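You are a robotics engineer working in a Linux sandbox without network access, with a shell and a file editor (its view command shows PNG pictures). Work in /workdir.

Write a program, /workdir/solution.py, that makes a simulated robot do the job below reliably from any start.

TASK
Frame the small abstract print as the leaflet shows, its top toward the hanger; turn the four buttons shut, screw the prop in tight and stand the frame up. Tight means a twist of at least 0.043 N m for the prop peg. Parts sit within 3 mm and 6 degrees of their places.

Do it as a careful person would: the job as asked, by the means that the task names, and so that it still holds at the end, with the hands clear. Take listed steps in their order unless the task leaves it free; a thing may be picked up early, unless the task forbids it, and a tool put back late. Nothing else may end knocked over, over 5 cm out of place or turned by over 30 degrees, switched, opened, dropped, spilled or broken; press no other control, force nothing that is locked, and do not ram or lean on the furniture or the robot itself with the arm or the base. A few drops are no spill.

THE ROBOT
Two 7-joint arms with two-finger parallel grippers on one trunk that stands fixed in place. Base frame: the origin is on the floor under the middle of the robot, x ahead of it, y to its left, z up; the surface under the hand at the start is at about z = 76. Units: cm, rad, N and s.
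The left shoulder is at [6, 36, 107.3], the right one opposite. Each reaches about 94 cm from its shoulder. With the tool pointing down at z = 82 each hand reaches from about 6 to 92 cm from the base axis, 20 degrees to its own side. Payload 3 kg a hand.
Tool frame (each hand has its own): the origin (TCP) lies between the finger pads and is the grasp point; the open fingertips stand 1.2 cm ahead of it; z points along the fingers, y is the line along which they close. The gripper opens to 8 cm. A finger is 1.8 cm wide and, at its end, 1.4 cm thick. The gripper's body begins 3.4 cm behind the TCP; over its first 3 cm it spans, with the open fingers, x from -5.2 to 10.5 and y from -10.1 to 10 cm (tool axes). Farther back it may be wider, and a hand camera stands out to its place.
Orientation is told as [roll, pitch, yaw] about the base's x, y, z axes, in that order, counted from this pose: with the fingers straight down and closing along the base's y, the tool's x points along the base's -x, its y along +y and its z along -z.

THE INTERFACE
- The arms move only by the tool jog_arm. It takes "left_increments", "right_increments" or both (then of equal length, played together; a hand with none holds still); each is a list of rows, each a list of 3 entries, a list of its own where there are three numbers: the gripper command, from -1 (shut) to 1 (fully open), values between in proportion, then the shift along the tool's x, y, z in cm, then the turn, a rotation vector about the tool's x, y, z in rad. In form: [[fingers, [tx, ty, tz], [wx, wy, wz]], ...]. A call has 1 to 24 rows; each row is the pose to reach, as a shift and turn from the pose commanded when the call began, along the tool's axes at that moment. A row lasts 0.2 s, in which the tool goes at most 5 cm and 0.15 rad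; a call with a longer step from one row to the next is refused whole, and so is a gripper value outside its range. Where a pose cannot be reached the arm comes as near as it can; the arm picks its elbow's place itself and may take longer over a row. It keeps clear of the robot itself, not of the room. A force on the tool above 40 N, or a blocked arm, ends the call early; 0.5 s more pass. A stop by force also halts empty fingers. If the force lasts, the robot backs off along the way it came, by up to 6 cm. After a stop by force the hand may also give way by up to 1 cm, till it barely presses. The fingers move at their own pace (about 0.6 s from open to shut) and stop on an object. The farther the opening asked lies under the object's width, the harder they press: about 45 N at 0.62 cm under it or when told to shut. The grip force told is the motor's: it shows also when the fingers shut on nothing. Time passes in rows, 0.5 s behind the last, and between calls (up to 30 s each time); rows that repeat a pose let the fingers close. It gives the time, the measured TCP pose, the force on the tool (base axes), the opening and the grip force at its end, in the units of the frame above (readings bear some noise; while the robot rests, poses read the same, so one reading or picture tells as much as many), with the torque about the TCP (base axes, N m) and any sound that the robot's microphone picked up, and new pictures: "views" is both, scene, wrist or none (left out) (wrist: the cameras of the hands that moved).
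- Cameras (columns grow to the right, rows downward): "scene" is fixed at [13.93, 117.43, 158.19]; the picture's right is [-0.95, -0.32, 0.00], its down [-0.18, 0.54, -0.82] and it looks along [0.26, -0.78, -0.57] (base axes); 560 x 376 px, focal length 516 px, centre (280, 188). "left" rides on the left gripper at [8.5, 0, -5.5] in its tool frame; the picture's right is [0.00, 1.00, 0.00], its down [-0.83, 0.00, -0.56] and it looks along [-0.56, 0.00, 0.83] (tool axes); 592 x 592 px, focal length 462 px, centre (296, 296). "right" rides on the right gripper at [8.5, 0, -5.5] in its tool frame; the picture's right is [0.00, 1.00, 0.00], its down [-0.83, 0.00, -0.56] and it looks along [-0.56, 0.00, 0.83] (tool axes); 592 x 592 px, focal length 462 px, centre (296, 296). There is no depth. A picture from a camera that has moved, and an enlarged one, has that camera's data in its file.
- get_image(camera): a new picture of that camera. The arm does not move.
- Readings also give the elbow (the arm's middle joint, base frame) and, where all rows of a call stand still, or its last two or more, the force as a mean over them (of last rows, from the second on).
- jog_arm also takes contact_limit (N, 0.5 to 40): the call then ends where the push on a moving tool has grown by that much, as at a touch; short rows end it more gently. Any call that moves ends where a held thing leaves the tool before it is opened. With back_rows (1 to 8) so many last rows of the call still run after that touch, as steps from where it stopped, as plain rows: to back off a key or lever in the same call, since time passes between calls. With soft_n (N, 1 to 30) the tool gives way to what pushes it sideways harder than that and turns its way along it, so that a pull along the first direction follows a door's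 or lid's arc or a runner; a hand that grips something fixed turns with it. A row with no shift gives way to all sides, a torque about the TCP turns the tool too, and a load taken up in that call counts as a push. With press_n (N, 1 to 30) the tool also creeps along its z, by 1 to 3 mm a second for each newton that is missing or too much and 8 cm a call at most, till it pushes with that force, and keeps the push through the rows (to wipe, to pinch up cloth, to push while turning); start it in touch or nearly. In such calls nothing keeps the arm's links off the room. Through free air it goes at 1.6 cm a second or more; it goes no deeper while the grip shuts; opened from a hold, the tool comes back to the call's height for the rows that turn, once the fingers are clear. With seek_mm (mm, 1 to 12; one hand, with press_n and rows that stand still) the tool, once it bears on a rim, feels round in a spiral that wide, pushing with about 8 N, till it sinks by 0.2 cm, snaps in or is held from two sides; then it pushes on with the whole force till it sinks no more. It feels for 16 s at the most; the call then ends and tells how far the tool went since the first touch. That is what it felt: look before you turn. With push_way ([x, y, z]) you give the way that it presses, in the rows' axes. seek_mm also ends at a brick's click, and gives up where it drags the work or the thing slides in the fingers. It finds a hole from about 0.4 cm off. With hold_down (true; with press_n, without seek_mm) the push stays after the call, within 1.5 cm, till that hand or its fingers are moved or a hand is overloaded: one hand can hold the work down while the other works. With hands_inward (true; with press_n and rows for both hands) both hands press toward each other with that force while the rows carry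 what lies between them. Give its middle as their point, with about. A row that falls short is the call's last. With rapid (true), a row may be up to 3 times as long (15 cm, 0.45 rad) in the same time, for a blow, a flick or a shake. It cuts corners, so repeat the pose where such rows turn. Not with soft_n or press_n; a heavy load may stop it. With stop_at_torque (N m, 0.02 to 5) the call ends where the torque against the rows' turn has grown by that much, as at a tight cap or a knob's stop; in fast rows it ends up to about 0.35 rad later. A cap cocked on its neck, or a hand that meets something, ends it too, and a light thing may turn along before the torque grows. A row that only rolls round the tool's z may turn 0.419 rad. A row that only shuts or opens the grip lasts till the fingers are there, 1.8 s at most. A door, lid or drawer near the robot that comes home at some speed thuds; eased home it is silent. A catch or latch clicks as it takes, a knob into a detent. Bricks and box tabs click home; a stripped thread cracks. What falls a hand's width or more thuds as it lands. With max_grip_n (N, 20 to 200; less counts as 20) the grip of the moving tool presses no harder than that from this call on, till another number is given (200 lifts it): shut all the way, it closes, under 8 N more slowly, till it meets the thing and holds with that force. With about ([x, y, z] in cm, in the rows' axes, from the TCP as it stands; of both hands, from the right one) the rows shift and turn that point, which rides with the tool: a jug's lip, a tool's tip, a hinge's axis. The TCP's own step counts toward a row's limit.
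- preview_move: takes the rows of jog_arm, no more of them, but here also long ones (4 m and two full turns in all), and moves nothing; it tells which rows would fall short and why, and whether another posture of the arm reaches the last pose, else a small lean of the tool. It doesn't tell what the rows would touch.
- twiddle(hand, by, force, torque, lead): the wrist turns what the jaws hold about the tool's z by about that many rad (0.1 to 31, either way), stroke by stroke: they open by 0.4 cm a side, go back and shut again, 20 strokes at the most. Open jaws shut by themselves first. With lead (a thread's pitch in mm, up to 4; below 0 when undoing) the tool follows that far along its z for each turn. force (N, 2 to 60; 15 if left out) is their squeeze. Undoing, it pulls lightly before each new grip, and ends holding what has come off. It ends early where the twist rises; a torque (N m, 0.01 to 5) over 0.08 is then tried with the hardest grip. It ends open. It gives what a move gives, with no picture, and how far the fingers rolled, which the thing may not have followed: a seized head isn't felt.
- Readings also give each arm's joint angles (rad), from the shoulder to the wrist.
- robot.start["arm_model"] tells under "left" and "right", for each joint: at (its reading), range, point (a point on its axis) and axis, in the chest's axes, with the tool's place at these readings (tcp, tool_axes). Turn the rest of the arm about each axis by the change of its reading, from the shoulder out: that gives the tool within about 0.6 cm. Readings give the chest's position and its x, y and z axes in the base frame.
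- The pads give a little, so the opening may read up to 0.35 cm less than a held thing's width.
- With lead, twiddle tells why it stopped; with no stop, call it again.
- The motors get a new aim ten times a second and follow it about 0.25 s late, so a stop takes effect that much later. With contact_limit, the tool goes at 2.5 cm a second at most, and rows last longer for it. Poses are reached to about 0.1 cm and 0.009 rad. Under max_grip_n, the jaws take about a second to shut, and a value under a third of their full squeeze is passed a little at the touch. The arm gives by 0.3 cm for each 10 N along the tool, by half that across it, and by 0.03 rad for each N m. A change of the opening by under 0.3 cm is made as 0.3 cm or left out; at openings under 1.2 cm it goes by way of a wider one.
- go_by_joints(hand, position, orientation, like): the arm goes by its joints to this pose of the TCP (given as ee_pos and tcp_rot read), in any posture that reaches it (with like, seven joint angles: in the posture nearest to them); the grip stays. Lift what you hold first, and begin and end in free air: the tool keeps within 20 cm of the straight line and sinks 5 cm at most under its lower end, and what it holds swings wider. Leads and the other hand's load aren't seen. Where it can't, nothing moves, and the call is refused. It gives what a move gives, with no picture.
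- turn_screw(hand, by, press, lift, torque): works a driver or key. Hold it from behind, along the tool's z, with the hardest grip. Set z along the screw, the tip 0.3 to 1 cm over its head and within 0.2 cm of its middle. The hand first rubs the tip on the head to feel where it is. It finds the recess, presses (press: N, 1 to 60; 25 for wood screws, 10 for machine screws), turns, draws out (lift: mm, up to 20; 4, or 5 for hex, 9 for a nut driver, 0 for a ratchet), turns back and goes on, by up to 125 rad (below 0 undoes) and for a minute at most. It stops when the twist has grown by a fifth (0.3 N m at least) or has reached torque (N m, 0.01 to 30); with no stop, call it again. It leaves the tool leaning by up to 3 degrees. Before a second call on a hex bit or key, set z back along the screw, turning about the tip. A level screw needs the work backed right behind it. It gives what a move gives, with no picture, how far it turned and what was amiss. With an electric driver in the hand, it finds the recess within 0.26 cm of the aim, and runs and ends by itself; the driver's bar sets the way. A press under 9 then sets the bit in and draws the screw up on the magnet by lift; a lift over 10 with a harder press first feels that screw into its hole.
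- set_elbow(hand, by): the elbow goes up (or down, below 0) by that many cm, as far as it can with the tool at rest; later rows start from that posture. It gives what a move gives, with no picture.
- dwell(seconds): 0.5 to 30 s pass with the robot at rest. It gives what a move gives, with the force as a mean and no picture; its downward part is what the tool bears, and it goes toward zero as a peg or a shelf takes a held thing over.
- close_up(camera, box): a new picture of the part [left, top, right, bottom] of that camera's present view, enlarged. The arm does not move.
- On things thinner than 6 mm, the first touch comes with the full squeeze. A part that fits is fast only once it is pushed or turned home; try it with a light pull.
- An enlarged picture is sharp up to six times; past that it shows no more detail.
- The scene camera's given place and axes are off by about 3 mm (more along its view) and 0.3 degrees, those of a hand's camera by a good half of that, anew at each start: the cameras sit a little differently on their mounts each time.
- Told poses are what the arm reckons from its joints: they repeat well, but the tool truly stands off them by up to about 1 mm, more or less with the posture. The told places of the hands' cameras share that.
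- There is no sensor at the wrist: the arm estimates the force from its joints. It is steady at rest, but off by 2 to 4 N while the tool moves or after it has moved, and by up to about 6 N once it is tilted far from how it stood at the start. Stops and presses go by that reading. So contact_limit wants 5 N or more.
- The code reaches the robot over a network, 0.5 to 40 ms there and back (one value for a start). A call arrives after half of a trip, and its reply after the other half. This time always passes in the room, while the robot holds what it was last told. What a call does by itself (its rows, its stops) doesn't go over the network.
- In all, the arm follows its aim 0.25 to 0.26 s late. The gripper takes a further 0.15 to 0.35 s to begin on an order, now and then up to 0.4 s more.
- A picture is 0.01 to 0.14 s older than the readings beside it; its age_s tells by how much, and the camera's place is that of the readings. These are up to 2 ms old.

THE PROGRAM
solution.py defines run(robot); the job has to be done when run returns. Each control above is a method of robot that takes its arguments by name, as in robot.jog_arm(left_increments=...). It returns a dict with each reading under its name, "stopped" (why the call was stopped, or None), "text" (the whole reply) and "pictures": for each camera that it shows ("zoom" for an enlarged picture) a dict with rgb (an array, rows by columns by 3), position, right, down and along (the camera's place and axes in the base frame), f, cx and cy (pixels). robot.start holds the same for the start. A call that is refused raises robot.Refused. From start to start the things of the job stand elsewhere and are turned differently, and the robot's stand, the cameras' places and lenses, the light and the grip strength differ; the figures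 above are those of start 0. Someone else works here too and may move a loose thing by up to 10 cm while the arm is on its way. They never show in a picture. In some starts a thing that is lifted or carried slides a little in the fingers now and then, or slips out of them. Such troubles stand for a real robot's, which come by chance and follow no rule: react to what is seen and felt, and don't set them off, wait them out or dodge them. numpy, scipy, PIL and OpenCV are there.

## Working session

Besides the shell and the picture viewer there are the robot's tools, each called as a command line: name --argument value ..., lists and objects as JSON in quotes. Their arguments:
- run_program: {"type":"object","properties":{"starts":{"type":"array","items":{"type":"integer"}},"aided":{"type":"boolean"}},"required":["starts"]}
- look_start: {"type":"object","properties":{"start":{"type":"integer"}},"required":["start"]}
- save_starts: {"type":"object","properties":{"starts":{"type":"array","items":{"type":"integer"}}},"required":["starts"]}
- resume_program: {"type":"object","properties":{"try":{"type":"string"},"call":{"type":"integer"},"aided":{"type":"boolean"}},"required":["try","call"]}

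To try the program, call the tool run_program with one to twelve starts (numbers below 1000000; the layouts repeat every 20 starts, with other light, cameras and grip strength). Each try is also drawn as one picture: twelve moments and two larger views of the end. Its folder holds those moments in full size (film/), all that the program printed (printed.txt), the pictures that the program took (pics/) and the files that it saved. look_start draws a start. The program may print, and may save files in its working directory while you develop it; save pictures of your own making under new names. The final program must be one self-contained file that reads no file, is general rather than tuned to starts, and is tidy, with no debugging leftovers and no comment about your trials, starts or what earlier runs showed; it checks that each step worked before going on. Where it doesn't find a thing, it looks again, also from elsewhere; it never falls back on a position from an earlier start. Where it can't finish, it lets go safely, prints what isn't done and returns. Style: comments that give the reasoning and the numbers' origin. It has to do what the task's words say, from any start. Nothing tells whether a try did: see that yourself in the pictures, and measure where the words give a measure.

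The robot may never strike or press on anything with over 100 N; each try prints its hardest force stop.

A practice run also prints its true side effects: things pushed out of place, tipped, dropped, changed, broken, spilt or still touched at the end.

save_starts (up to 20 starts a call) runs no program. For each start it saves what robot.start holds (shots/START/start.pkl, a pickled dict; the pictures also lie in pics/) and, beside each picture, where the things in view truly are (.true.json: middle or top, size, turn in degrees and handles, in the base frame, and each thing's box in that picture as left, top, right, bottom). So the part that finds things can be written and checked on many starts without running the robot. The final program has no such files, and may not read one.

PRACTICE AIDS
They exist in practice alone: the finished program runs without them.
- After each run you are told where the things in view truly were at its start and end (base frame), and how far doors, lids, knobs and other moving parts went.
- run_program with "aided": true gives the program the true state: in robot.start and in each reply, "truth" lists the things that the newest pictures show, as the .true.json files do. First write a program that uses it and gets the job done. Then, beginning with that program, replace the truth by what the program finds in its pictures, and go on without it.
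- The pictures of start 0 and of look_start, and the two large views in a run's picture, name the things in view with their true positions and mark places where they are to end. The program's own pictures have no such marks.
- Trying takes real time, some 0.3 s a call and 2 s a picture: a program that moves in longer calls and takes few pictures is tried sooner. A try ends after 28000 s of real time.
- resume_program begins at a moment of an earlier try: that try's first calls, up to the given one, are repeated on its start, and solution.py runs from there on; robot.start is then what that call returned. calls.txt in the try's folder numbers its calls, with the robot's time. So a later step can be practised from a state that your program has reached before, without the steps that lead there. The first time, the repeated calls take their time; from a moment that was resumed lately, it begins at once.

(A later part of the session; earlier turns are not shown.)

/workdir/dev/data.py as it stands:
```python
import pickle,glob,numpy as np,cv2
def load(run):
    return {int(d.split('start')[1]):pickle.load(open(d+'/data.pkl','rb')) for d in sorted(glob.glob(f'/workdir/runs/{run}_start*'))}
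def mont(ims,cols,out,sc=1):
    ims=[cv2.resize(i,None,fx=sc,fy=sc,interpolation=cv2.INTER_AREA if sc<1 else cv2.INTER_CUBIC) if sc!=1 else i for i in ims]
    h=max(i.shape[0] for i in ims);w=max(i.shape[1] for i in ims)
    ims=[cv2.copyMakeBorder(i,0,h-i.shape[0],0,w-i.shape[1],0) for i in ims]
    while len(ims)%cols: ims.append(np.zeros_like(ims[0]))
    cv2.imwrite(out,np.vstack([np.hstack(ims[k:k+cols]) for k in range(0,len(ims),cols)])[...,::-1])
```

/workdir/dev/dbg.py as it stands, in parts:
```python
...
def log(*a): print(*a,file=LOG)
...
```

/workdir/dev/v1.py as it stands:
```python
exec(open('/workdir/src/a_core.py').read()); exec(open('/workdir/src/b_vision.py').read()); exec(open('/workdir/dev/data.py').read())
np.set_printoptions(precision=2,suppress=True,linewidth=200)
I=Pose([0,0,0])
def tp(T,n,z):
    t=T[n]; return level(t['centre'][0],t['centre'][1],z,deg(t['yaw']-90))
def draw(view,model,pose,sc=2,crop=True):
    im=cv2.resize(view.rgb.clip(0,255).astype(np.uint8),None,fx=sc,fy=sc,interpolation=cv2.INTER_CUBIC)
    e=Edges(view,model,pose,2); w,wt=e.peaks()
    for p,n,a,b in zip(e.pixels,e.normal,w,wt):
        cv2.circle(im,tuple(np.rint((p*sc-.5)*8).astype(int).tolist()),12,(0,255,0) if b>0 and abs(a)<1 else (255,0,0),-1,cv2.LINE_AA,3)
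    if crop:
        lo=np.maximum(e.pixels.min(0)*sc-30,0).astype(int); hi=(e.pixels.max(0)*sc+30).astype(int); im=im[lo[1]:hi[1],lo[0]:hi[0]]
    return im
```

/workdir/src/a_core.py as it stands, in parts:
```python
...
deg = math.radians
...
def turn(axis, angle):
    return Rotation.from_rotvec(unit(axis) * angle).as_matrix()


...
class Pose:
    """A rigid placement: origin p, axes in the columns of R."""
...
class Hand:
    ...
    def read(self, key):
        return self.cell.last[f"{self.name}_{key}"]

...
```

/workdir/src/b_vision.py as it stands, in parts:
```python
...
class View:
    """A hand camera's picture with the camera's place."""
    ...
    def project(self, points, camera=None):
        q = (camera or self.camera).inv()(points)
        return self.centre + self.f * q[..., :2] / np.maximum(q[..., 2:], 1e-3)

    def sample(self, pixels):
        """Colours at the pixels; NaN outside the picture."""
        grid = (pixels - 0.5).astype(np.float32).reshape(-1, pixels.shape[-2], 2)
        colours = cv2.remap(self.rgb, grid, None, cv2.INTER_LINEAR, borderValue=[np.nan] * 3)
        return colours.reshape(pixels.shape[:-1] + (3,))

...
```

run_program --starts '[0]' --aided true

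```text
start 0: the program ran to its end; ended at 615 s after 284 calls; force stops 0; side effects: none; picture: runs/027_start0/film.png
truly, at the start (base frame, cm): small photo frame middle [51.3, 15.6, 77.1], turned 83.0 degrees; small pane middle [48.0, 50.0, 78.7], turned -90.0 degrees; window mount middle [48.0, 34.0, 78.7], turned -90.0 degrees; small abstract print middle [45.9, -6.7, 78.7], turned -89.0 degrees; small backing board middle [46.1, -22.7, 79.2], turned 91.0 degrees; prop peg middle [58.8, -14.5, 80.7], turned -89.0 degrees; spray bottle trigger middle [62.4, 58.6, 98.5], turned to -0.0 degrees (shut 0.0, open 20.0); spray bottle middle [63.0, 55.0, 89.5], turned -80.0 degrees; lower right turn button middle [56.1, 22.3, 78.6], turned to 0.0 degrees (shut 0.0, open 180.0); checked cloth middle [69.9, -23.2, 76.6], its own corners [[76.4, -27.8, 76.5], [78.1, -30.6, 76.3], [78.7, -30.0, 76.1], [70.2, -22.1, 77.0]], 26% lying open; dry-wipe marker middle [67.6, 44.6, 76.9], turned -108.0 degrees; sand abstract print middle [80.7, -8.3, 76.0], its own corners [[66.5, 3.1, 76.0], [65.2, -17.9, 76.0], [94.9, -19.6, 76.0], [96.1, 1.3, 76.0]], 100% lying open; kitten print middle [80.9, -8.1, 76.1], its own corners [[66.6, 3.1, 76.1], [65.5, -17.9, 76.1], [95.1, -19.4, 76.1], [96.2, 1.6, 76.1]], 100% lying open; rust abstract print middle [81.1, -8.0, 76.1], its own corners [[66.7, 3.1, 76.1], [65.7, -17.9, 76.1], [95.4, -19.2, 76.1], [96.4, 1.8, 76.1]], 100% lying open; pane board middle [48.0, 42.0, 77.3], turned -90.0 degrees; marker cap middle [72.5, 43.0, 76.9], turned -108.0 degrees
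truly, at the end (base frame, cm): small photo frame middle [59.2, 14.9, 86.3], turned 105.0 degrees; small pane middle [59.2, 14.9, 86.2], turned -75.0 degrees; window mount middle [59.4, 15.0, 86.1], turned -75.0 degrees; small abstract print middle [59.7, 15.0, 86.0], turned -75.0 degrees; small backing board middle [60.5, 15.2, 85.9], turned 105.0 degrees; prop peg middle [62.1, 15.7, 77.7], turned -74.0 degrees; upper right turn button middle [60.6, 21.8, 91.0], turned to 91.0 degrees (shut 0.0, open 180.0); spray bottle trigger middle [62.4, 58.6, 98.5], turned to -0.0 degrees (shut 0.0, open 20.0); pane board middle [48.0, 42.0, 77.3], turned -90.0 degrees; lower right turn button middle [57.3, 20.8, 81.1], turned to 91.7 degrees (shut 0.0, open 180.0)
truly, parts that move: spray bottle trigger turns from 0 (shut) to 20 (open) degrees: -0 at the start, -0 to -0 on the way, -0 at the end; lower right turn button turns from 0 (shut) to 180 (open) degrees: 0 at the start, 0 to 91.7 on the way, 91.7 at the end; upper right turn button turns from 0 (shut) to 180 (open) degrees: 0 at the start, 0 to 91 on the way, 91 at the end; left table drawer slides from 0 (shut) to 340 (open) mm: 0 at the start, 0 to 0 on the way, 0 at the end; upper left turn button turns from 0 (shut) to 180 (open) degrees: 0 at the start, 0 to 89.9 on the way, 89.9 at the end; lower left turn button turns from 0 (shut) to 180 (open) degrees: 0 at the start, 0 to 90.9 on the way, 90.9 at the end; right table drawer slides from 0 (shut) to 340 (open) mm: 0 at the start, 0 to 0 on the way, 0 at the end
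21 SHORT right [ 49.6  24.7 102.9] [ 50.   23.9 103. ]  can: row 12 (row 12: the arm would meet the other arm; short by 0.9 cm and 0.14 rad)']
The print is framed and the frame stands.
pinch 0.09 0.09 0.07 0.09 pinch FAILED pinch 0.06 0.06 -0.01 -0.03 pm0.10 pm0.07 pm0.02 pm0.01 tilt 47/0.65 tilt 109/0.84
```

View /workdir/runs/027_start0/film.png

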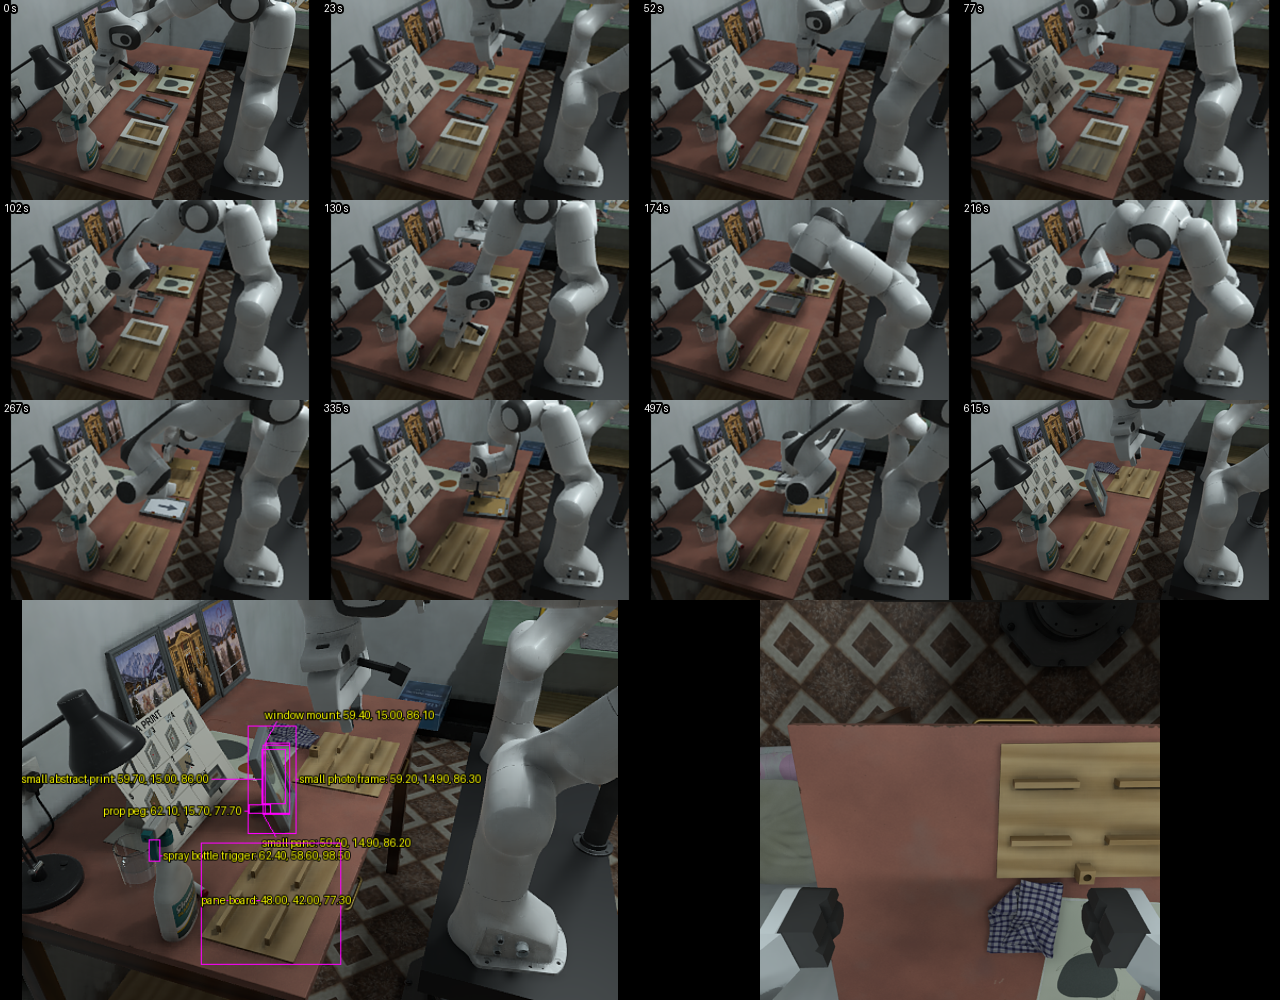

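```bash
cd /workdir; ls runs/027_start0; L=$(find runs/027_start0 -name log.txt); wc -l $L; sed -n '/put_print/,$p' $L | head -48 | cut -c1-190
```

```text
calls.txt
film
film.png
log.txt
pics
printed.txt
solution.py
465 runs/027_start0/log.txt
98 r jog park<put_print [ 35.23 -36.2  116.55] F [ 1.1 -1.3  0. ] w 8.0 q [0.0, -0.7, -0.0, 2.4, -0.0, 1.6, -0.0] 
99 r go_ park<put_print [ 34.98 -36.04 116.66] F [ 0.5 -0.6  1. ] w 8.0 q [0.0, -0.7, -0.0, 2.4, 0.0, 1.6, 0.0] 
100 l jog look_down<measure [ 48.08  -0.62 104.15] F [ 2.4 -0.8 -1.6] w 7.6 q [0.8, 0.3, -0.2, 1.8, 0.5, 1.5, 0.3] 
101 pic left look_down<measure<measure_plate
    fit cool_edges [45.9  -6.75 78.9 ] 0.98 d [ 0.24 -0.22  0.  ] [-0.   -0.    0.25] [0.17 1.   1.   1.  ]
102 l jog pinch_up<pick_by_edge [45.8  -1.34 95.25] F [ 0.8 -0.5 -0.3] w 2.98 q [0.8, 0.1, -0.1, 2.2, 0.0, 0.8, -0.8] 
103 l jog pinch_up<pick_by_edge [45.82  0.3  81.78] F [ 0.7 -0.9  0.4] w 2.98 q [-0.0, 0.5, 0.8, 2.3, 1.1, 0.1, -3.6] 
104 l jog pinch_up<pick_by_edge [45.84 -1.41 79.25] F [1.3 0.  1. ] w 2.98 q [-0.1, 0.7, 0.8, 2.3, 0.9, -0.0, -3.5] 
      T frame [58.2, 13.2, 77.1] 90.0 0 [76.0, 78.3]
      T pane [58.2, 13.1, 77.1] -91.0 0 [77.0, 77.3]
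      T print [46.1, -8.4, 78.7] -90.0 0 [78.6, 78.9]
105 l jog pinch_up<pick_by_edge [46.02 -1.26 79.78] F [ 2.7  0.1 15. ] w 0.0 q [-0.1, 0.7, 0.8, 2.3, 1.0, -0.0, -3.5] 
106 l jog pinch_up<pick_by_edge [45.94 -3.36 86.32] F [ 2.2 -1.  -1.2] w 0.0 q [-0.5, 0.9, 1.2, 2.4, 0.6, -0.1, -3.4] 
107 l jog pinch_up<pick_by_edge [45.85 -3.4  91.27] F [ 2.6  0.  -2. ] w 0.0 q [-0.6, 0.8, 1.3, 2.5, 0.6, -0.0, -3.3] 
108 l jog pick_by_edge<put_print [45.8  -3.35 96.29] F [ 0.6 -0.4 -1. ] w 3.0 q [0.5, 0.2, 0.3, 2.2, -0.1, 0.8, -0.7] 
109 l jog look_down<measure [ 48.39  -0.83 104.19] F [ 0.1  0.3 -0.3] w 3.0 q [0.4, 0.3, 0.2, 1.8, 0.4, 1.4, 0.4] 
110 pic left look_down<measure<measure_plate
    fit cool_edges [45.98 -7.92 78.9 ] 0.57 d [ 0.06 -1.16  0.  ] [-0.   -0.   -0.41] [0.5  0.83 0.5  0.  ]
111 l jog find<measure [ 33.16  -6.73 120.76] F [ 1.5  0.  -0.2] w 7.98 q [0.6, -0.1, 0.3, 1.8, 0.2, 1.6, 0.9] 
112 pic left find<measure<measure_plate
    fit cool_edges [45.76 -8.51 79.2 ] 0.02 d [ 0.08 -0.    0.3 ] [-0.06  0.33 -0.95] [1. 1. 1. 1.]
113 l jog look_down<measure [ 48.18  -2.61 104.21] F [ 0.9 -2.6 -0.1] w 7.98 q [0.4, 0.3, 0.2, 1.8, 0.4, 1.5, 0.4] 
114 pic left look_down<measure<measure_plate
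    fit cool_edges [45.97 -8.48 78.9 ] 0.12 d [0.2  0.03 0.  ] [-0.   -0.    0.09] [0.17 1.   1.   1.  ]
115 l jog pinch_up<pick_by_edge [45.92 -3.05 95.24] F [ 2.8 -0.5 -1.7] w 3.0 q [0.5, 0.2, 0.3, 2.2, -0.1, 0.8, -0.7] 
116 l jog pinch_up<pick_by_edge [45.95 -1.46 81.83] F [ 3.  -1.5 -0.5] w 3.0 q [-0.2, 0.7, 0.9, 2.4, 0.6, -0.0, -3.2] 
117 l jog pinch_up<pick_by_edge [46.04 -3.07 79.28] F [ 0.7  0.7 -0.5] w 3.0 q [-0.1, 0.7, 0.8, 2.3, 0.6, -0.1, -3.2] 
      T print [46.0, -8.8, 78.9] -91.0 3 [78.4, 79.4]
118 l jog pinch_up<pick_by_edge [46.17 -3.08 79.73] F [0.8 0.5 8.5] w 1.66 q [-0.1, 0.8, 0.9, 2.3, 0.5, -0.1, -3.2] 
      T print [45.9, -10.0, 82.0] -90.0 42 [77.7, 86.4]
119 l jog pinch_up<pick_by_edge [45.98 -5.12 86.37] F [ 0.1 -0.7 -1. ] w 0.21 q [-0.4, 0.9, 1.2, 2.4, 0.5, -0.1, -3.2] 
      T print [45.9, -10.0, 86.9] -90.0 42 [82.6, 91.3]
120 l jog pinch_up<pick_by_edge [46.02 -5.1  91.31] F [ 0.7 -1.7 -1.6] w 0.21 q [-0.5, 0.8, 1.3, 2.4, 0.5, -0.0, -3.2] 
      T print [46.0, -9.9, 94.6] -89.0 131 [87.1, 102.1]
121 l jog turn_over<put_print [45.97 -5.09 98.99] F [ 1.6  0.3 -1.8] w 0.21 q [-0.5, 0.2, 1.3, 2.3, 1.2, 0.4, -0.9] 
122 l jog turn_over<put_print [45.95 -5.1  98.96] F [ 1.4 -0.1 -1.2] w 0.21 q [-0.5, 0.2, 1.2, 2.3, 1.3, 0.4, -0.4] 
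      T print [45.8, 30.4, 94.5] -89.0 138 [90.1, 98.9]
123 l jog put_print [45.77 35.25 98.96] F [ 0.1  0.5 -2.4] w 0.21 q [-0.9, -0.2, 0.6, 2.5, 0.9, 1.3, -0.9] 
124 r jog measure<measure_frame [ 58.77  -3.3  101.2 ] F [ 1.2 -2.6 -0.1] w 8.0 q [0.1, 0.2, 0.2, 2.1, 1.4, 1.0, 0.9] 
125 pic right measure<measure_frame<watch_frame
    fit frame_edges [58.31 13.27 78.2 ] 0.19 d [-0.51  0.1   0.  ] [0.   0.   0.41] [1.  1.  0.9 1. ]
      T print [58.4, 11.7, 87.7] -89.0 138 [83.3, 92.1]
126 l jog hover<lay_in [58.37 16.58 92.12] F [ 1.4 -0.7 -1.4] w 0.21 q [-0.7, 0.4, 0.9, 2.2, 0.9, 0.7, -0.6] 
127 pic right hover<lay_in<put_print
    fit plain_edges [58.36 11.67 87.88] 0.43 d [-0.03 -0.08 -0.  ] [0.03 0.02 0.18] [1. 1. 1. 1.]
      T print [58.4, 11.9, 82.9] -89.0 138 [78.5, 87.3]
128 l jog line_up<lay_in [58.44 16.74 87.33] F [ 0.2 -1.2 -2.6] w 0.21 q [-0.6, 0.5, 0.8, 2.2, 0.9, 0.6, -0.6] 
129 l jog line_up<lay_in [58.41 16.7  87.37] F [ 1.4 -0.8 -1.6] w 0.21 q [-0.6, 0.5, 0.8, 2.2, 0.9, 0.6, -0.6] 
```

```bash
cd /workdir && L=runs/027_start0/log.txt; grep -n "T frame" $L | cut -c1-80 | head -12; grep -A1 -E "turn_button" $L | grep -vE "^--|pic" | sed -n '2,9p' | cut -c1-170; sed -n '/pick_peg/,$p' $L | grep -v "  T " | cut -c1-200 | head -60
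```

```text
1:      T frame [51.3, 15.6, 77.1] 83.0 0 [76.0, 78.3]
70:      T frame [58.8, 13.9, 77.3] 90.0 0 [76.1, 78.5]
100:      T frame [58.9, 13.3, 77.1] 90.0 0 [76.0, 78.3]
105:      T frame [58.9, 13.1, 77.1] 90.0 0 [76.0, 78.3]
144:      T frame [58.0, 13.1, 77.1] 89.0 0 [76.0, 78.3]
159:      T frame [58.2, 13.2, 77.1] 90.0 0 [76.0, 78.3]
224:      T frame [45.5, 13.1, 77.1] 91.0 0 [76.0, 78.3]
276:      T frame [44.6, 11.9, 77.1] 99.0 0 [76.0, 78.3]
310:      T frame [44.7, 11.6, 77.1] 102.0 0 [76.0, 78.3]
325:      T frame [44.9, 11.6, 77.1] 102.0 0 [76.0, 78.3]
340:      T frame [45.2, 11.5, 77.1] 103.0 0 [76.0, 78.3]
407:      T frame [45.2, 11.2, 77.1] 105.0 0 [76.0, 78.3]
175 r go_ park<turn_buttons [ 34.93 -35.99 116.63] F [-0.7 -0.1  0.5] w 7.64 q [0.0, -0.7, 0.0, 2.4, 0.0, 1.6, -0.0] 
176 l jog park<turn_buttons [ 34.98  35.99 116.54] F [ 1.3 -0.8 -1. ] w 8.0 q [0.0, -0.7, -0.0, 2.4, -0.0, 1.6, 0.0] 
177 l go_ park<turn_buttons [ 34.99  36.   116.66] F [ 1.6 -0.2 -1.4] w 8.0 q [0.0, -0.7, -0.0, 2.4, -0.0, 1.7, 0.0] 
178 l jog look_down<measure [ 48.    13.21 103.92] F [ 1.1  0.  -1.2] w 8.0 q [0.2, 0.1, 0.3, 2.0, 0.2, 1.6, 0.4] 
180 l jog turn_button<turn_buttons [51.98  5.8  85.22] F [ 2.9  0.4 -1.7] w 1.95 q [0.0, 0.4, 0.5, 2.2, -0.4, 0.6, -2.1] 
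181 l jog turn_button<turn_buttons [51.96  5.73 81.1 ] F [ 1.2  0.9 -0.9] w 1.95 q [0.0, 0.5, 0.5, 2.2, -0.5, 0.5, -2.2] 
182 l jog turn_button<turn_buttons [52.02  5.75 80.03] F [ 1.9 -0.9 -0.3] w 1.95 q [0.1, 0.6, 0.5, 2.2, -0.5, 0.5, -2.2] 
183 l jog turn_button<turn_buttons [52.03  5.76 79.89] F [ 1.1 -0.2 -0.7] w 0.21 q [0.1, 0.6, 0.5, 2.2, -0.5, 0.5, -2.2] 
230 r jog pick_peg<screw_in_peg [ 58.69 -17.11  93.16] F [ 0.3 -1.5  1.7] w 8.0 q [0.3, 0.2, 0.1, 2.2, -0.1, 0.8, -1.2] 
231 pic right pick_peg<screw_in_peg
    fit peg_edges [ 58.75 -14.45  76.6 ] -0.00 d [ 0.04 -0.41 -0.  ] [ 0. -0. -0.] [1. 1. 1.]
232 r jog pick_peg<screw_in_peg [ 58.75 -14.45  86.37] F [ 0.9 -0.1 -0.1] w 3.99 q [0.5, 0.4, -0.1, 2.1, 0.0, 0.6, 0.4] 
233 r jog pick_peg<screw_in_peg [ 58.75 -14.42  83.91] F [-0.1  0.   0.5] w 3.99 q [0.5, 0.4, -0.1, 2.1, 0.1, 0.6, 0.4] 
234 r jog pick_peg<screw_in_peg [ 58.76 -14.41  83.92] F [0.2 0.  0.8] w 1.11 q [0.5, 0.4, -0.1, 2.1, 0.1, 0.6, 0.4] 
235 r jog pick_peg<screw_in_peg [ 58.74 -14.43  84.89] F [-0.4 -0.5  0.3] w 1.11 q [0.5, 0.4, -0.1, 2.1, 0.0, 0.6, 0.4] 
236 r jog pick_peg<screw_in_peg [ 58.76 -14.46  90.9 ] F [ 0.7 -0.7 -0.8] w 1.11 q [0.5, 0.3, -0.1, 2.1, 0.0, 0.7, 0.4] 
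237 l jog measure<measure_frame [ 41.58  27.55 101.15] F [ 0.7  0.1 -1.4] w 1.99 q [-0.1, -0.4, -0.1, 2.8, 1.3, 1.2, 0.8] 
238 pic left measure<measure_frame<watch_frame
    fit full_frame_edges [45.29 11.49 78.2 ] 12.86 d [0.08 0.01 0.  ] [-0.    0.    0.08] [1.  1.  1.  0.9]
239 r jog screw_in_peg [52.33 13.11 90.89] F [ 0.5 -0.5  0.1] w 1.11 q [0.8, 0.6, 0.0, 1.7, -0.0, 0.9, 0.8] 
240 r jog screw_in_peg [52.36 13.13 87.7 ] F [1.4 0.3 1.8] w 1.11 q [0.8, 0.6, 0.0, 1.7, -0.0, 0.8, 0.8] 
241 pic left peg_miss<screw_in_peg
    fit boss_edges [52.47 13.13 79.15] 0.00 d [ 0.11  0.02 -0.  ] [-0.  0.  0.] [0.8 1.  1.  0.8]
    fit shank_edges [52.99 12.45 80.4 ] 0.11 d [ 0.63 -0.67 -0.  ] [-0.03  0.36  0.  ] [0.5 1. ]
242 pic right peg_miss<screw_in_peg
    fit boss_edges [52.27 13.28 79.15] -0.00 d [-0.09  0.17 -0.  ] [ 0. -0. -0.] [0.4 1.  1.  1. ]
    fit shank_edges [52.92 13.23 80.4 ] 0.12 d [0.57 0.11 0.  ] [ 0.03 -0.47  0.  ] [1. 1.]
    pegmiss [-0.08  0.06  0.  ]
243 r jog screw_in_peg [52.31 13.18 87.7 ] F [-0.6 -0.6  0.6] w 1.11 q [0.8, 0.6, 0.0, 1.7, -0.0, 0.8, 0.8] 
244 pic left peg_miss<screw_in_peg
    fit boss_edges [52.47 13.12 79.15] 0.00 d [ 0.11  0.01 -0.  ] [-0.  0.  0.] [0.8 1.  1.  0.6]
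    fit shank_edges [52.94 12.57 80.4 ] 0.11 d [ 0.63 -0.6  -0.  ] [0.04 0.15 0.  ] [0.5 1. ]
245 pic right peg_miss<screw_in_peg
    fit boss_edges [52.31 13.28 79.15] -0.00 d [-0.05  0.17 -0.  ] [ 0. -0. -0.] [0.4 1.  0.8 1. ]
    fit shank_edges [52.91 13.3  80.4 ] 0.12 d [0.6  0.13 0.  ] [ 0.04 -0.35  0.  ] [1. 1.]
    pegmiss [-0.07 -0.02  0.  ]
246 r jog screw_in_peg [52.26 13.15 87.71] F [1.5 0.2 0. ] w 1.11 q [0.8, 0.6, 0.0, 1.7, -0.0, 0.8, 0.8] 
247 pic left peg_miss<screw_in_peg
    fit boss_edges [52.46 13.12 79.15] -0.00 d [ 0.1   0.01 -0.  ] [-0. -0. -0.] [1. 1. 1. 1.]
    fit shank_edges [52.86 12.53 80.41] 0.11 d [ 0.6  -0.61  0.  ] [-0.01  0.29 -0.  ] [0.5 1. ]
248 pic right peg_miss<screw_in_peg
    fit boss_edges [52.29 13.29 79.15] -0.00 d [-0.07  0.18 -0.  ] [ 0. -0. -0.] [0.4 1.  1.  1. ]
    fit shank_edges [52.82 13.28 80.41] 0.12 d [0.57 0.15 0.  ] [ 0.08 -0.34  0.  ] [1. 1.]
    pegmiss [0.02 0.01 0.  ]
249 r jog screw_in_peg [52.27 13.18 86.75] F [-0.8 -0.1  0.5] w 1.11 q [0.8, 0.6, 0.0, 1.7, -0.0, 0.8, 0.8] 
250 r jog screw_in_peg [52.29 13.22 86.25] F [-1.4 -3.1  7.4] w 1.11 q [0.8, 0.6, 0.0, 1.7, -0.0, 0.8, 0.8] 
251 pic left peg_miss<screw_in_peg
    fit boss_edges [52.47 13.21 79.15] -0.00 d [ 0.1  0.1 -0. ] [-0.  0. -0.] [1. 1. 1. 1.]
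    fit shank_edges [52.92 12.54 78.95] 0.11 d [ 0.64 -0.66 -0.  ] [-0.09  0.47 -0.  ] [0.5 1. ]
252 pic right peg_miss<screw_in_peg
    fit boss_edges [52.3  13.33 79.15] 0.00 d [-0.06  0.23 -0.  ] [ 0. -0.  0.] [0.4 1.  0.8 1. ]
    fit shank_edges [52.83 13.33 78.95] 0.11 d [ 0.55  0.13 -0.  ] [-0.03 -0.12  0.  ] [1. 1.]
    pegmiss [0.01 0.01 0.  ]
253 r twi screw_in_peg [52.25 13.15 86.15] F [0.6 0.  0.2] w 1.93 q [0.8, 0.6, 0.0, 1.7, 0.0, 0.8, 1.1] 
    ['fingers rolled: 16.005', 'strokes: 6']
254 r twi screw_in_peg [52.21 13.18 85.98] F [-0.8 -0.6  0.7] w 1.93 q [0.5, 0.7, 0.3, 1.7, -0.2, 0.8, -0.2] the twist at the wrist rose to the torque asked for
    ['fingers rolled: 8.762', 'strokes: 5', 'stopped: the twist at the wrist rose to the torque asked for']
255 r twi screw_in_peg [52.14 13.21 85.98] F [ 0.8 -0.9 -0.2] w 1.91 q [0.6, 0.7, 0.3, 1.7, -0.2, 0.8, -0.1] the twist at the wrist rose to the torque asked for
    ['fingers rolled: 0.035', 'strokes: 2', 'stopped: the twist at the wrist rose to the torque asked for']
256 r jog screw_in_peg [52.14 13.21 85.99] F [ 0.7 -0.8 -0.1] w 4.01 q [0.6, 0.7, 0.3, 1.7, -0.2, 0.8, -0.1] 
257 r jog screw_in_peg [52.15 13.15 93.97] F [-0.4 -1.3  1. ] w 4.01 q [0.5, 0.5, 0.3, 1.7, -0.2, 1.0, -0.1] 
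258 r jog park<screw_in_peg [ 34.99 -36.   116.72] F [ 0.2 -0.5  0.5] w 4.01 q [0.1, -0.7, -0.0, 2.4, -0.0, 1.6, 0.0] 
259 r go_ park<screw_in_peg [ 34.93 -36.   116.62] F [0.3 0.  0.9] w 4.01 q [0.0, -0.7, 0.0, 2.4, -0.0, 1.6, 0.0] 
260 l jog measure<measure_frame [ 41.57  27.51 101.19] F [ 2.  -1.4 -1.5] w 1.99 q [-0.1, -0.4, -0.1, 2.8, 1.3, 1.2, 0.8] 
261 pic left measure<measure_frame<watch_frame
    fit full_frame_edges [45.29 11.23 78.2 ] 15.52 d [-0.06 -0.26  0.  ] [-0.    0.    2.66] [1.  1.  1.  0.9]
262 l jog park<stand_up [ 34.97  36.02 116.69] F [ 1.7 -0.1 -1.2] w 1.99 q [0.0, -0.7, -0.0, 2.4, -0.0, 1.6, 0.0] 
263 l go_ park<stand_up [ 34.97  36.02 116.7 ] F [ 1.7 -0.3  0.1] w 1.99 q [0.0, -0.7, -0.0, 2.4, -0.0, 1.6, 0.0] 
```

```bash
cd /workdir && L=runs/027_start0/log.txt; sed -n '95,150p' $L | cut -c1-135; sed -n '268,280p' $L | cut -c1-150
```

```text
    fit cool_edges [58.54 12.45 87.46] -0.65 d [ 0.01  0.22 -0.08] [ 0.14 -0.04 -0.06] [1.   1.   0.88 0.88]
      T pane [58.9, 12.2, 82.6] -90.0 42 [78.3, 87.0]
64 l jog line_up<lay_in [58.87 17.06 87.15] F [ 1.4 -1.  -2. ] w 0.23 q [0.2, 0.4, -0.1, 2.2, 1.3, 0.9, -0.8] 
65 l jog line_up<lay_in [58.84 17.1  87.19] F [ 0.1 -0.5 -2.3] w 0.23 q [0.2, 0.4, -0.1, 2.2, 1.3, 0.9, -0.8] 
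66 l jog line_up<lay_in [58.82 17.07 87.18] F [ 0.6 -0.5 -2.4] w 0.23 q [0.2, 0.4, -0.1, 2.2, 1.3, 0.9, -0.8] 
      T frame [58.9, 13.3, 77.1] 90.0 0 [76.0, 78.3]
      T pane [58.8, 11.8, 81.2] -90.0 41 [77.0, 85.4]
67 l jog lay_in<put_pane [58.82 16.8  85.57] F [ 1.1  0.7 -2. ] w 0.23 q [0.2, 0.4, -0.1, 2.2, 1.3, 0.9, -0.9] 
      T pane [58.8, 12.0, 80.9] -90.0 37 [77.0, 84.9]
68 l jog lay_in<put_pane [58.83 16.79 85.49] F [ 1.8 -0.9 -1.1] w 1.53 q [0.2, 0.4, -0.1, 2.2, 1.3, 0.9, -0.8] 
      T frame [58.9, 13.1, 77.1] 90.0 0 [76.0, 78.3]
      T pane [58.8, 13.1, 77.1] -90.0 0 [77.0, 77.3]
69 l jog lay_in<put_pane [58.88 17.51 80.94] F [ 1.3  0.2 -1.2] w 5.46 q [0.5, 0.5, -0.2, 2.2, 0.9, 0.5, -0.4] 
70 l jog lay_in<put_pane [58.8  18.51 80.92] F [ 1.   0.4 -1.5] w 5.46 q [0.5, 0.5, -0.2, 2.2, 0.9, 0.6, -0.5] 
71 l jog lay_in<put_pane [58.8  18.55 92.95] F [ 1.4  0.1 -1.8] w 5.46 q [0.5, 0.2, -0.3, 2.2, 0.6, 0.7, -0.2] 
72 l jog feel<settle [63.37 13.85 79.95] F [1.7 0.  2.5] w 7.56 q [0.7, 0.7, -0.3, 1.9, 0.4, 0.6, 0.1] 
73 l jog feel<settle [63.41 13.79 78.54] F [ 0.  -1.4 -1.6] w 7.56 q [0.7, 0.7, -0.3, 1.9, 0.4, 0.6, 0.1] stopped in row 18 (left hand)
    feel 0.09
74 l jog feel<settle [54.27 13.93 79.95] F [ 0.7 -0.9  1.1] w 7.56 q [0.8, 0.5, -0.3, 2.3, 0.4, 0.5, 0.2] 
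75 l jog feel<settle [54.37 13.92 78.54] F [ 2.4 -0.6 -0.4] w 7.56 q [0.8, 0.5, -0.3, 2.3, 0.4, 0.4, 0.2] stopped in row 18 (left hand)
    feel 0.09
76 l jog settle<put_pane [54.25 13.98 88.54] F [ 1.9  0.  -0.1] w 7.56 q [0.9, 0.3, -0.4, 2.3, 0.2, 0.6, 0.3] 
77 l jog look_down<measure [ 50.36  34.04 103.92] F [ 1.2 -0.3 -1.2] w 7.56 q [0.6, 0.1, -0.6, 2.0, 0.0, 1.6, 0.0] 
78 pic left look_down<measure<measure_plate
    fit mount_edges [48.03 34.02 78.9 ] 0.17 d [-0.04  0.03  0.  ] [ 0.   -0.    0.02] [1. 1. 1. 1.]
79 l jog put_mount [47.97 39.5  80.98] F [ 1.8 -0.4  1.1] w 3.19 q [0.5, 0.3, -0.5, 2.6, 0.4, 0.3, -0.4] 
80 l jog put_mount [47.98 39.47 79.5 ] F [ 1.4 -1.  -0.3] w 3.19 q [0.5, 0.3, -0.5, 2.6, 0.5, 0.3, -0.5] 
81 l jog put_mount [47.98 39.47 79.5 ] F [ 1.4 -0.9 -0.3] w 1.68 q [0.5, 0.3, -0.5, 2.6, 0.5, 0.3, -0.5] 
      T mount [48.0, 34.0, 84.7] -90.0 0 [84.6, 84.9]
82 l jog put_mount [47.94 39.48 85.5 ] F [ 0.2 -1.8 -0.7] w 1.68 q [0.6, 0.1, -0.7, 2.7, 0.2, 0.4, -0.2] 
83 r jog measure<measure_frame [ 58.74  -2.63 101.22] F [ 1.2 -1.6 -0.4] w 8.0 q [0.2, 0.3, 0.2, 2.1, 1.5, 1.0, 0.9] 
84 pic right measure<measure_frame<watch_frame
    fit frame_edges [58.82 13.17 78.2 ] -0.22 d [ 0.01 -0.67  0.  ] [0.   0.   0.06] [1.  1.  0.9 1. ]
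      T mount [58.7, 13.5, 84.4] -90.0 9 [83.3, 85.6]
85 l jog hover<put_mount [58.68 18.71 86.04] F [ 2.  -1.4  0.3] w 1.68 q [0.8, 0.4, -0.5, 2.2, 0.1, 0.7, 0.3] 
86 pic right hover<put_mount
    fit mount_edges [58.68 13.51 84.66] -0.52 d [0.05 0.14 0.08] [-0.39  0.47 -0.02] [1.   1.   0.86 0.79]
      T mount [58.9, 13.3, 79.7] -90.0 9 [78.5, 80.9]
87 l jog line_up<put_mount [58.85 18.55 81.38] F [ 1.6 -0.1  1.2] w 1.68 q [0.8, 0.5, -0.4, 2.1, 0.1, 0.6, 0.3] 
88 l jog line_up<put_mount [58.75 18.58 81.42] F [ 1.  -0.8 -0.2] w 1.68 q [0.8, 0.5, -0.4, 2.2, 0.1, 0.6, 0.3] 
89 l jog line_up<put_mount [58.83 18.6  81.42] F [2.5 0.5 0.8] w 1.68 q [0.8, 0.5, -0.5, 2.2, 0.1, 0.6, 0.3] 
      T mount [58.8, 12.9, 78.1] -90.0 6 [77.3, 78.9]
90 l jog put_mount [58.79 18.25 79.45] F [ 0.7 -0.8  0.9] w 1.68 q [0.8, 0.6, -0.4, 2.2, 0.2, 0.5, 0.2] 
      T mount [58.8, 13.0, 77.4] -90.0 0 [77.3, 77.6]
91 l jog put_mount [58.79 18.27 79.45] F [ 0.8 -0.4  0.8] w 3.19 q [0.8, 0.6, -0.4, 2.2, 0.2, 0.5, 0.2] 
92 l jog put_mount [58.79 18.31 82.46] F [ 2.6 -0.2 -0.8] w 3.19 q [0.8, 0.5, -0.4, 2.2, 0.2, 0.6, 0.3] 
93 l jog feel<settle [63.41 13.19 79.97] F [ 2.7 -1.3  1. ] w 7.6 q [0.7, 0.6, -0.3, 1.9, 0.3, 0.6, 0.2] 
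94 l jog feel<settle [63.45 13.2  78.82] F [1.3 1.  5.9] w 7.6 q [0.7, 0.7, -0.3, 1.9, 0.3, 0.6, 0.2] 
    feel 0.07
      T frame [58.0, 13.1, 77.1] 89.0 0 [76.0, 78.3]
      T pane [58.0, 13.1, 77.1] -91.0 0 [77.0, 77.3]
      T mount [57.9, 13.1, 77.4] -91.0 0 [77.3, 77.6]
95 l jog feel<settle [54.32 13.22 79.96] F [ 2.5 -0.7  0.1] w 7.6 q [0.8, 0.5, -0.3, 2.3, 0.3, 0.5, 0.2] 
96 l jog feel<settle [54.39 13.16 78.84] F [ 2.1 -1.3  0.7] w 7.6 q [0.8, 0.5, -0.3, 2.2, 0.3, 0.4, 0.2] stopped in row 15 (left hand):
    feel 0.09
97 l jog settle<put_mount [54.38 13.24 88.82] F [ 1.4 -0.4 -0.8] w 7.6 q [0.8, 0.3, -0.4, 2.3, 0.2, 0.6, 0.3] 
177 l go_ park<turn_buttons [ 34.99  36.   116.66] F [ 1.6 -0.2 -1.4] w 8.0 q [0.0, -0.7, -0.0, 2.4, -0.0, 1.7, 0.0] 
178 l jog look_down<measure [ 48.    13.21 103.92] F [ 1.1  0.  -1.2] w 8.0 q [0.2, 0.1, 0.3, 2.0, 0.2, 1.6, 0.4] 
179 pic left look_down<measure<measure_frame
    fit full_frame_edges [45.41 12.92 78.2 ] 0.19 d [-0.1  -0.17 -0.  ] [ 0.   -0.   -0.41] [1. 1. 1. 1.]
180 l jog turn_button<turn_buttons [51.98  5.8  85.22] F [ 2.9  0.4 -1.7] w 1.95 q [0.0, 0.4, 0.5, 2.2, -0.4, 0.6, -2.1] 
181 l jog turn_button<turn_buttons [51.96  5.73 81.1 ] F [ 1.2  0.9 -0.9] w 1.95 q [0.0, 0.5, 0.5, 2.2, -0.5, 0.5, -2.2] 
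182 l jog turn_button<turn_buttons [52.02  5.75 80.03] F [ 1.9 -0.9 -0.3] w 1.95 q [0.1, 0.6, 0.5, 2.2, -0.5, 0.5, -2.2] 
183 l jog turn_button<turn_buttons [52.03  5.76 79.89] F [ 1.1 -0.2 -0.7] w 0.21 q [0.1, 0.6, 0.5, 2.2, -0.5, 0.5, -2.2] 
      T frame [44.6, 11.9, 77.1] 99.0 0 [76.0, 78.3]
      T pane [44.6, 11.8, 77.1] -81.0 0 [77.0, 77.3]
      T mount [44.5, 11.8, 77.4] -81.0 0 [77.2, 77.5]
      T print [44.5, 11.8, 77.7] -81.0 180 [77.5, 77.8]
      T backing [44.5, 11.8, 78.5] 99.0 0 [77.8, 79.1]
```

```bash
cd /workdir && L=runs/027_start0/log.txt; sed -n '76,95p' $L | cut -c1-135; sed -n '196,212p' $L | cut -c1-135
```

```text
52 pic left look_down<measure<measure_frame
    fit frame_edges [58.87 13.73 78.2 ] -0.03 d [-0.07  0.05 -0.  ] [ 0.   -0.   -0.02] [0.79 1.   1.   1.  ]
53 l jog look_down<measure [ 40.99  40.39 106.07] F [ 0.7 -0.6 -1. ] w 3.0 q [0.0, -0.4, -0.0, 2.5, -0.3, 1.3, 0.2] 
54 pic left look_down<measure<measure_plate
    fit cool_edges [48.06 50.04 78.9 ] 0.19 d [ 0.03  0.04 -0.  ] [-0.    0.    0.04] [1. 1. 1. 1.]
55 l jog pinch_up<pick_by_edge [48.11 57.21 81.85] F [ 1.9 -1.4 -0.5] w 3.0 q [-0.2, 0.5, -0.5, 2.2, 0.8, 1.1, -1.2] 
56 l jog pinch_up<pick_by_edge [47.97 55.3  79.21] F [ 2.6 -0.2 -0.8] w 3.0 q [-0.1, 0.5, -0.4, 2.2, 0.8, 1.0, -1.2] 
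      T pane [48.0, 50.0, 78.9] -90.0 2 [78.5, 79.3]
57 l jog pinch_up<pick_by_edge [48.02 55.36 79.58] F [-0.1 -1.1  7.2] w 2.08 q [-0.2, 0.5, -0.4, 2.2, 0.8, 1.0, -1.2] 
      T pane [47.9, 48.6, 82.1] -90.0 42 [77.7, 86.4]
58 l jog pinch_up<pick_by_edge [47.93 53.3  86.26] F [ 0.6 -0.6 -1.7] w 0.25 q [-0.2, 0.4, -0.4, 2.2, 0.8, 1.3, -1.2] 
      T pane [48.0, 48.6, 87.0] -90.0 42 [82.7, 91.4]
59 l jog pinch_up<pick_by_edge [47.93 53.26 91.26] F [ 2.1 -1.8 -2.7] w 0.25 q [-0.2, 0.3, -0.5, 2.2, 0.8, 1.4, -1.1] 
60 r jog measure<measure_frame [ 58.88  -2.66 101.2 ] F [ 1.  -0.9 -1.4] w 8.0 q [0.1, 0.3, 0.2, 2.1, 1.4, 1.0, 0.9] 
61 pic right measure<measure_frame<watch_frame
    fit frame_edges [58.82 13.84 78.2 ] -0.28 d [-0.05  0.1   0.  ] [ 0.    0.   -0.26] [1.  1.  0.9 1. ]
      T pane [58.6, 12.5, 87.3] -91.0 42 [82.9, 91.7]
62 l jog hover<lay_in [58.58 17.08 91.55] F [ 0.7 -0.1 -2.4] w 0.25 q [0.2, 0.3, -0.1, 2.2, 1.2, 0.9, -0.7] 
63 pic right hover<lay_in<put_pane
    fit cool_edges [58.54 12.45 87.46] -0.65 d [ 0.01  0.22 -0.08] [ 0.14 -0.04 -0.06] [1.   1.   0.88 0.88]
      T print [58.4, 11.9, 82.9] -89.0 138 [78.5, 87.3]
128 l jog line_up<lay_in [58.44 16.74 87.33] F [ 0.2 -1.2 -2.6] w 0.21 q [-0.6, 0.5, 0.8, 2.2, 0.9, 0.6, -0.6] 
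129 l jog line_up<lay_in [58.41 16.7  87.37] F [ 1.4 -0.8 -1.6] w 0.21 q [-0.6, 0.5, 0.8, 2.2, 0.9, 0.6, -0.6] 
130 l jog line_up<lay_in [58.39 16.71 87.32] F [ 0.6 -0.9 -1.6] w 0.21 q [-0.6, 0.5, 0.8, 2.2, 0.9, 0.6, -0.6] 
      T print [58.3, 11.6, 81.9] -90.0 138 [77.5, 86.3]
131 l jog lay_in<put_print [58.33 16.43 86.34] F [ 0.3  0.7 -2.4] w 0.21 q [-0.6, 0.6, 0.8, 2.2, 0.9, 0.6, -0.6] 
      T print [58.3, 11.7, 81.7] -90.0 141 [77.5, 85.8]
132 l jog lay_in<put_print [58.33 16.43 86.34] F [ 0.  -0.9 -2.2] w 1.49 q [-0.6, 0.6, 0.8, 2.2, 0.9, 0.6, -0.6] 
      T pane [58.3, 12.9, 77.1] -90.0 0 [77.0, 77.3]
      T print [58.3, 12.9, 78.4] -90.0 173 [77.5, 79.3]
133 l jog lay_in<put_print [58.36 16.97 81.02] F [ 0.5  0.1 -0.5] w 5.5 q [-0.1, 0.5, 0.4, 2.2, 0.4, 0.4, -0.1] 
      T print [58.3, 12.9, 77.7] -90.0 180 [77.6, 77.9]
134 l jog lay_in<put_print [58.37 18.01 81.06] F [0.9 0.2 0.3] w 5.5 q [-0.1, 0.5, 0.4, 2.2, 0.4, 0.4, -0.1] 
135 l jog lay_in<put_print [58.31 18.01 92.96] F [ 0.6  1.  -1.1] w 5.5 q [-0.2, 0.2, 0.4, 2.3, 0.4, 0.6, -0.1] 
136 l jog feel<settle [62.81 13.32 80.  ] F [ 2.6 -1.5  0.2] w 7.6 q [0.2, 0.6, 0.1, 2.0, -0.2, 0.6, 0.5] 
137 l jog feel<settle [62.83 13.33 79.11] F [ 1.9 -0.4  1.5] w 7.6 q [0.2, 0.6, 0.1, 2.0, -0.2, 0.6, 0.5] stopped in row 13 (left hand)
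    feel 0.06
```

```bash
cd /workdir && cat > dev/pv.py <<'E'
exec(open('/workdir/dev/v1.py').read())
import json,glob
def pics(run): return [f for f in sorted(glob.glob(f'/workdir/runs/{run}/pics/*.png')) if not f.split('/')[-1].startswith('000')]
def pv(f):
    j=json.load(open(f[:-4]+'.json')); j['rgb']=cv2.imread(f)[...,::-1]; return View(j,I)
def bycall(run):
    calls=[int(l.split()[0]) for l in open(f'/workdir/runs/{run}/log.txt') if ' pic ' in l[:9]]
    return dict(zip(calls,pics(run)))
E
cat > dev/t4.py <<'E'
exec(open('/workdir/dev/pv.py').read())
B=bycall('027_start0'); print(len(B),len(pics('027_start0')))
print(json.load(open(B[127][:-4]+'.json')))
v=pv(B[127]); p=Pose([58.36,11.67,87.88],turn(X,deg(42)))
u=np.arange(-10,10.01,0.05); g=np.stack(np.meshgrid(u,u,[0],indexing='ij'),-1)[:,:,0]
r=np.nan_to_num(v.sample(v.project(p(g)))).astype(np.uint8)
ks=[k for k in B if k>265]
mont([v.rgb.astype(np.uint8)[::1,::1],r]+[pv(B[k]).rgb.astype(np.uint8) for k in ks[-2:]],4,'dev/m.png',0.6)
d=r.sum(2)[40:361,100:301]<0.7*np.median(r.sum(2)[40:361,100:301])
for i in range(0,321,16): print(round(u[40+i],1),d[i].sum()*0.05,end=' | ')
E
python3 dev/t4.py
```

```text
53 53
{'position': [58.74, -4.73, 111.21], 'right': [1.0, -0.0036, 0.0018], 'down': [-0.0021, -0.8518, -0.5238], 'along': [0.0034, 0.5238, -0.8518], 'f': 462.2, 'cx': 296.0, 'cy': 296.0, 'age_s': 0.022}
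-8.0 0.0 | -7.2 0.0 | -6.4 0.0 | -5.6 0.8 | -4.8 1.75 | -4.0 2.7 | -3.2 3.6500000000000004 | -2.4 4.65 | -1.6 1.75 | -0.8 1.75 | 0.0 1.85 | 0.8 2.0 | 1.6 1.8 | 2.4 1.7000000000000002 | 3.2 1.7000000000000002 | 4.0 0.0 | 4.8 0.0 | 5.6 0.0 | 6.4 0.0 | 7.2 0.0 | 8.0 0.0 | 
```

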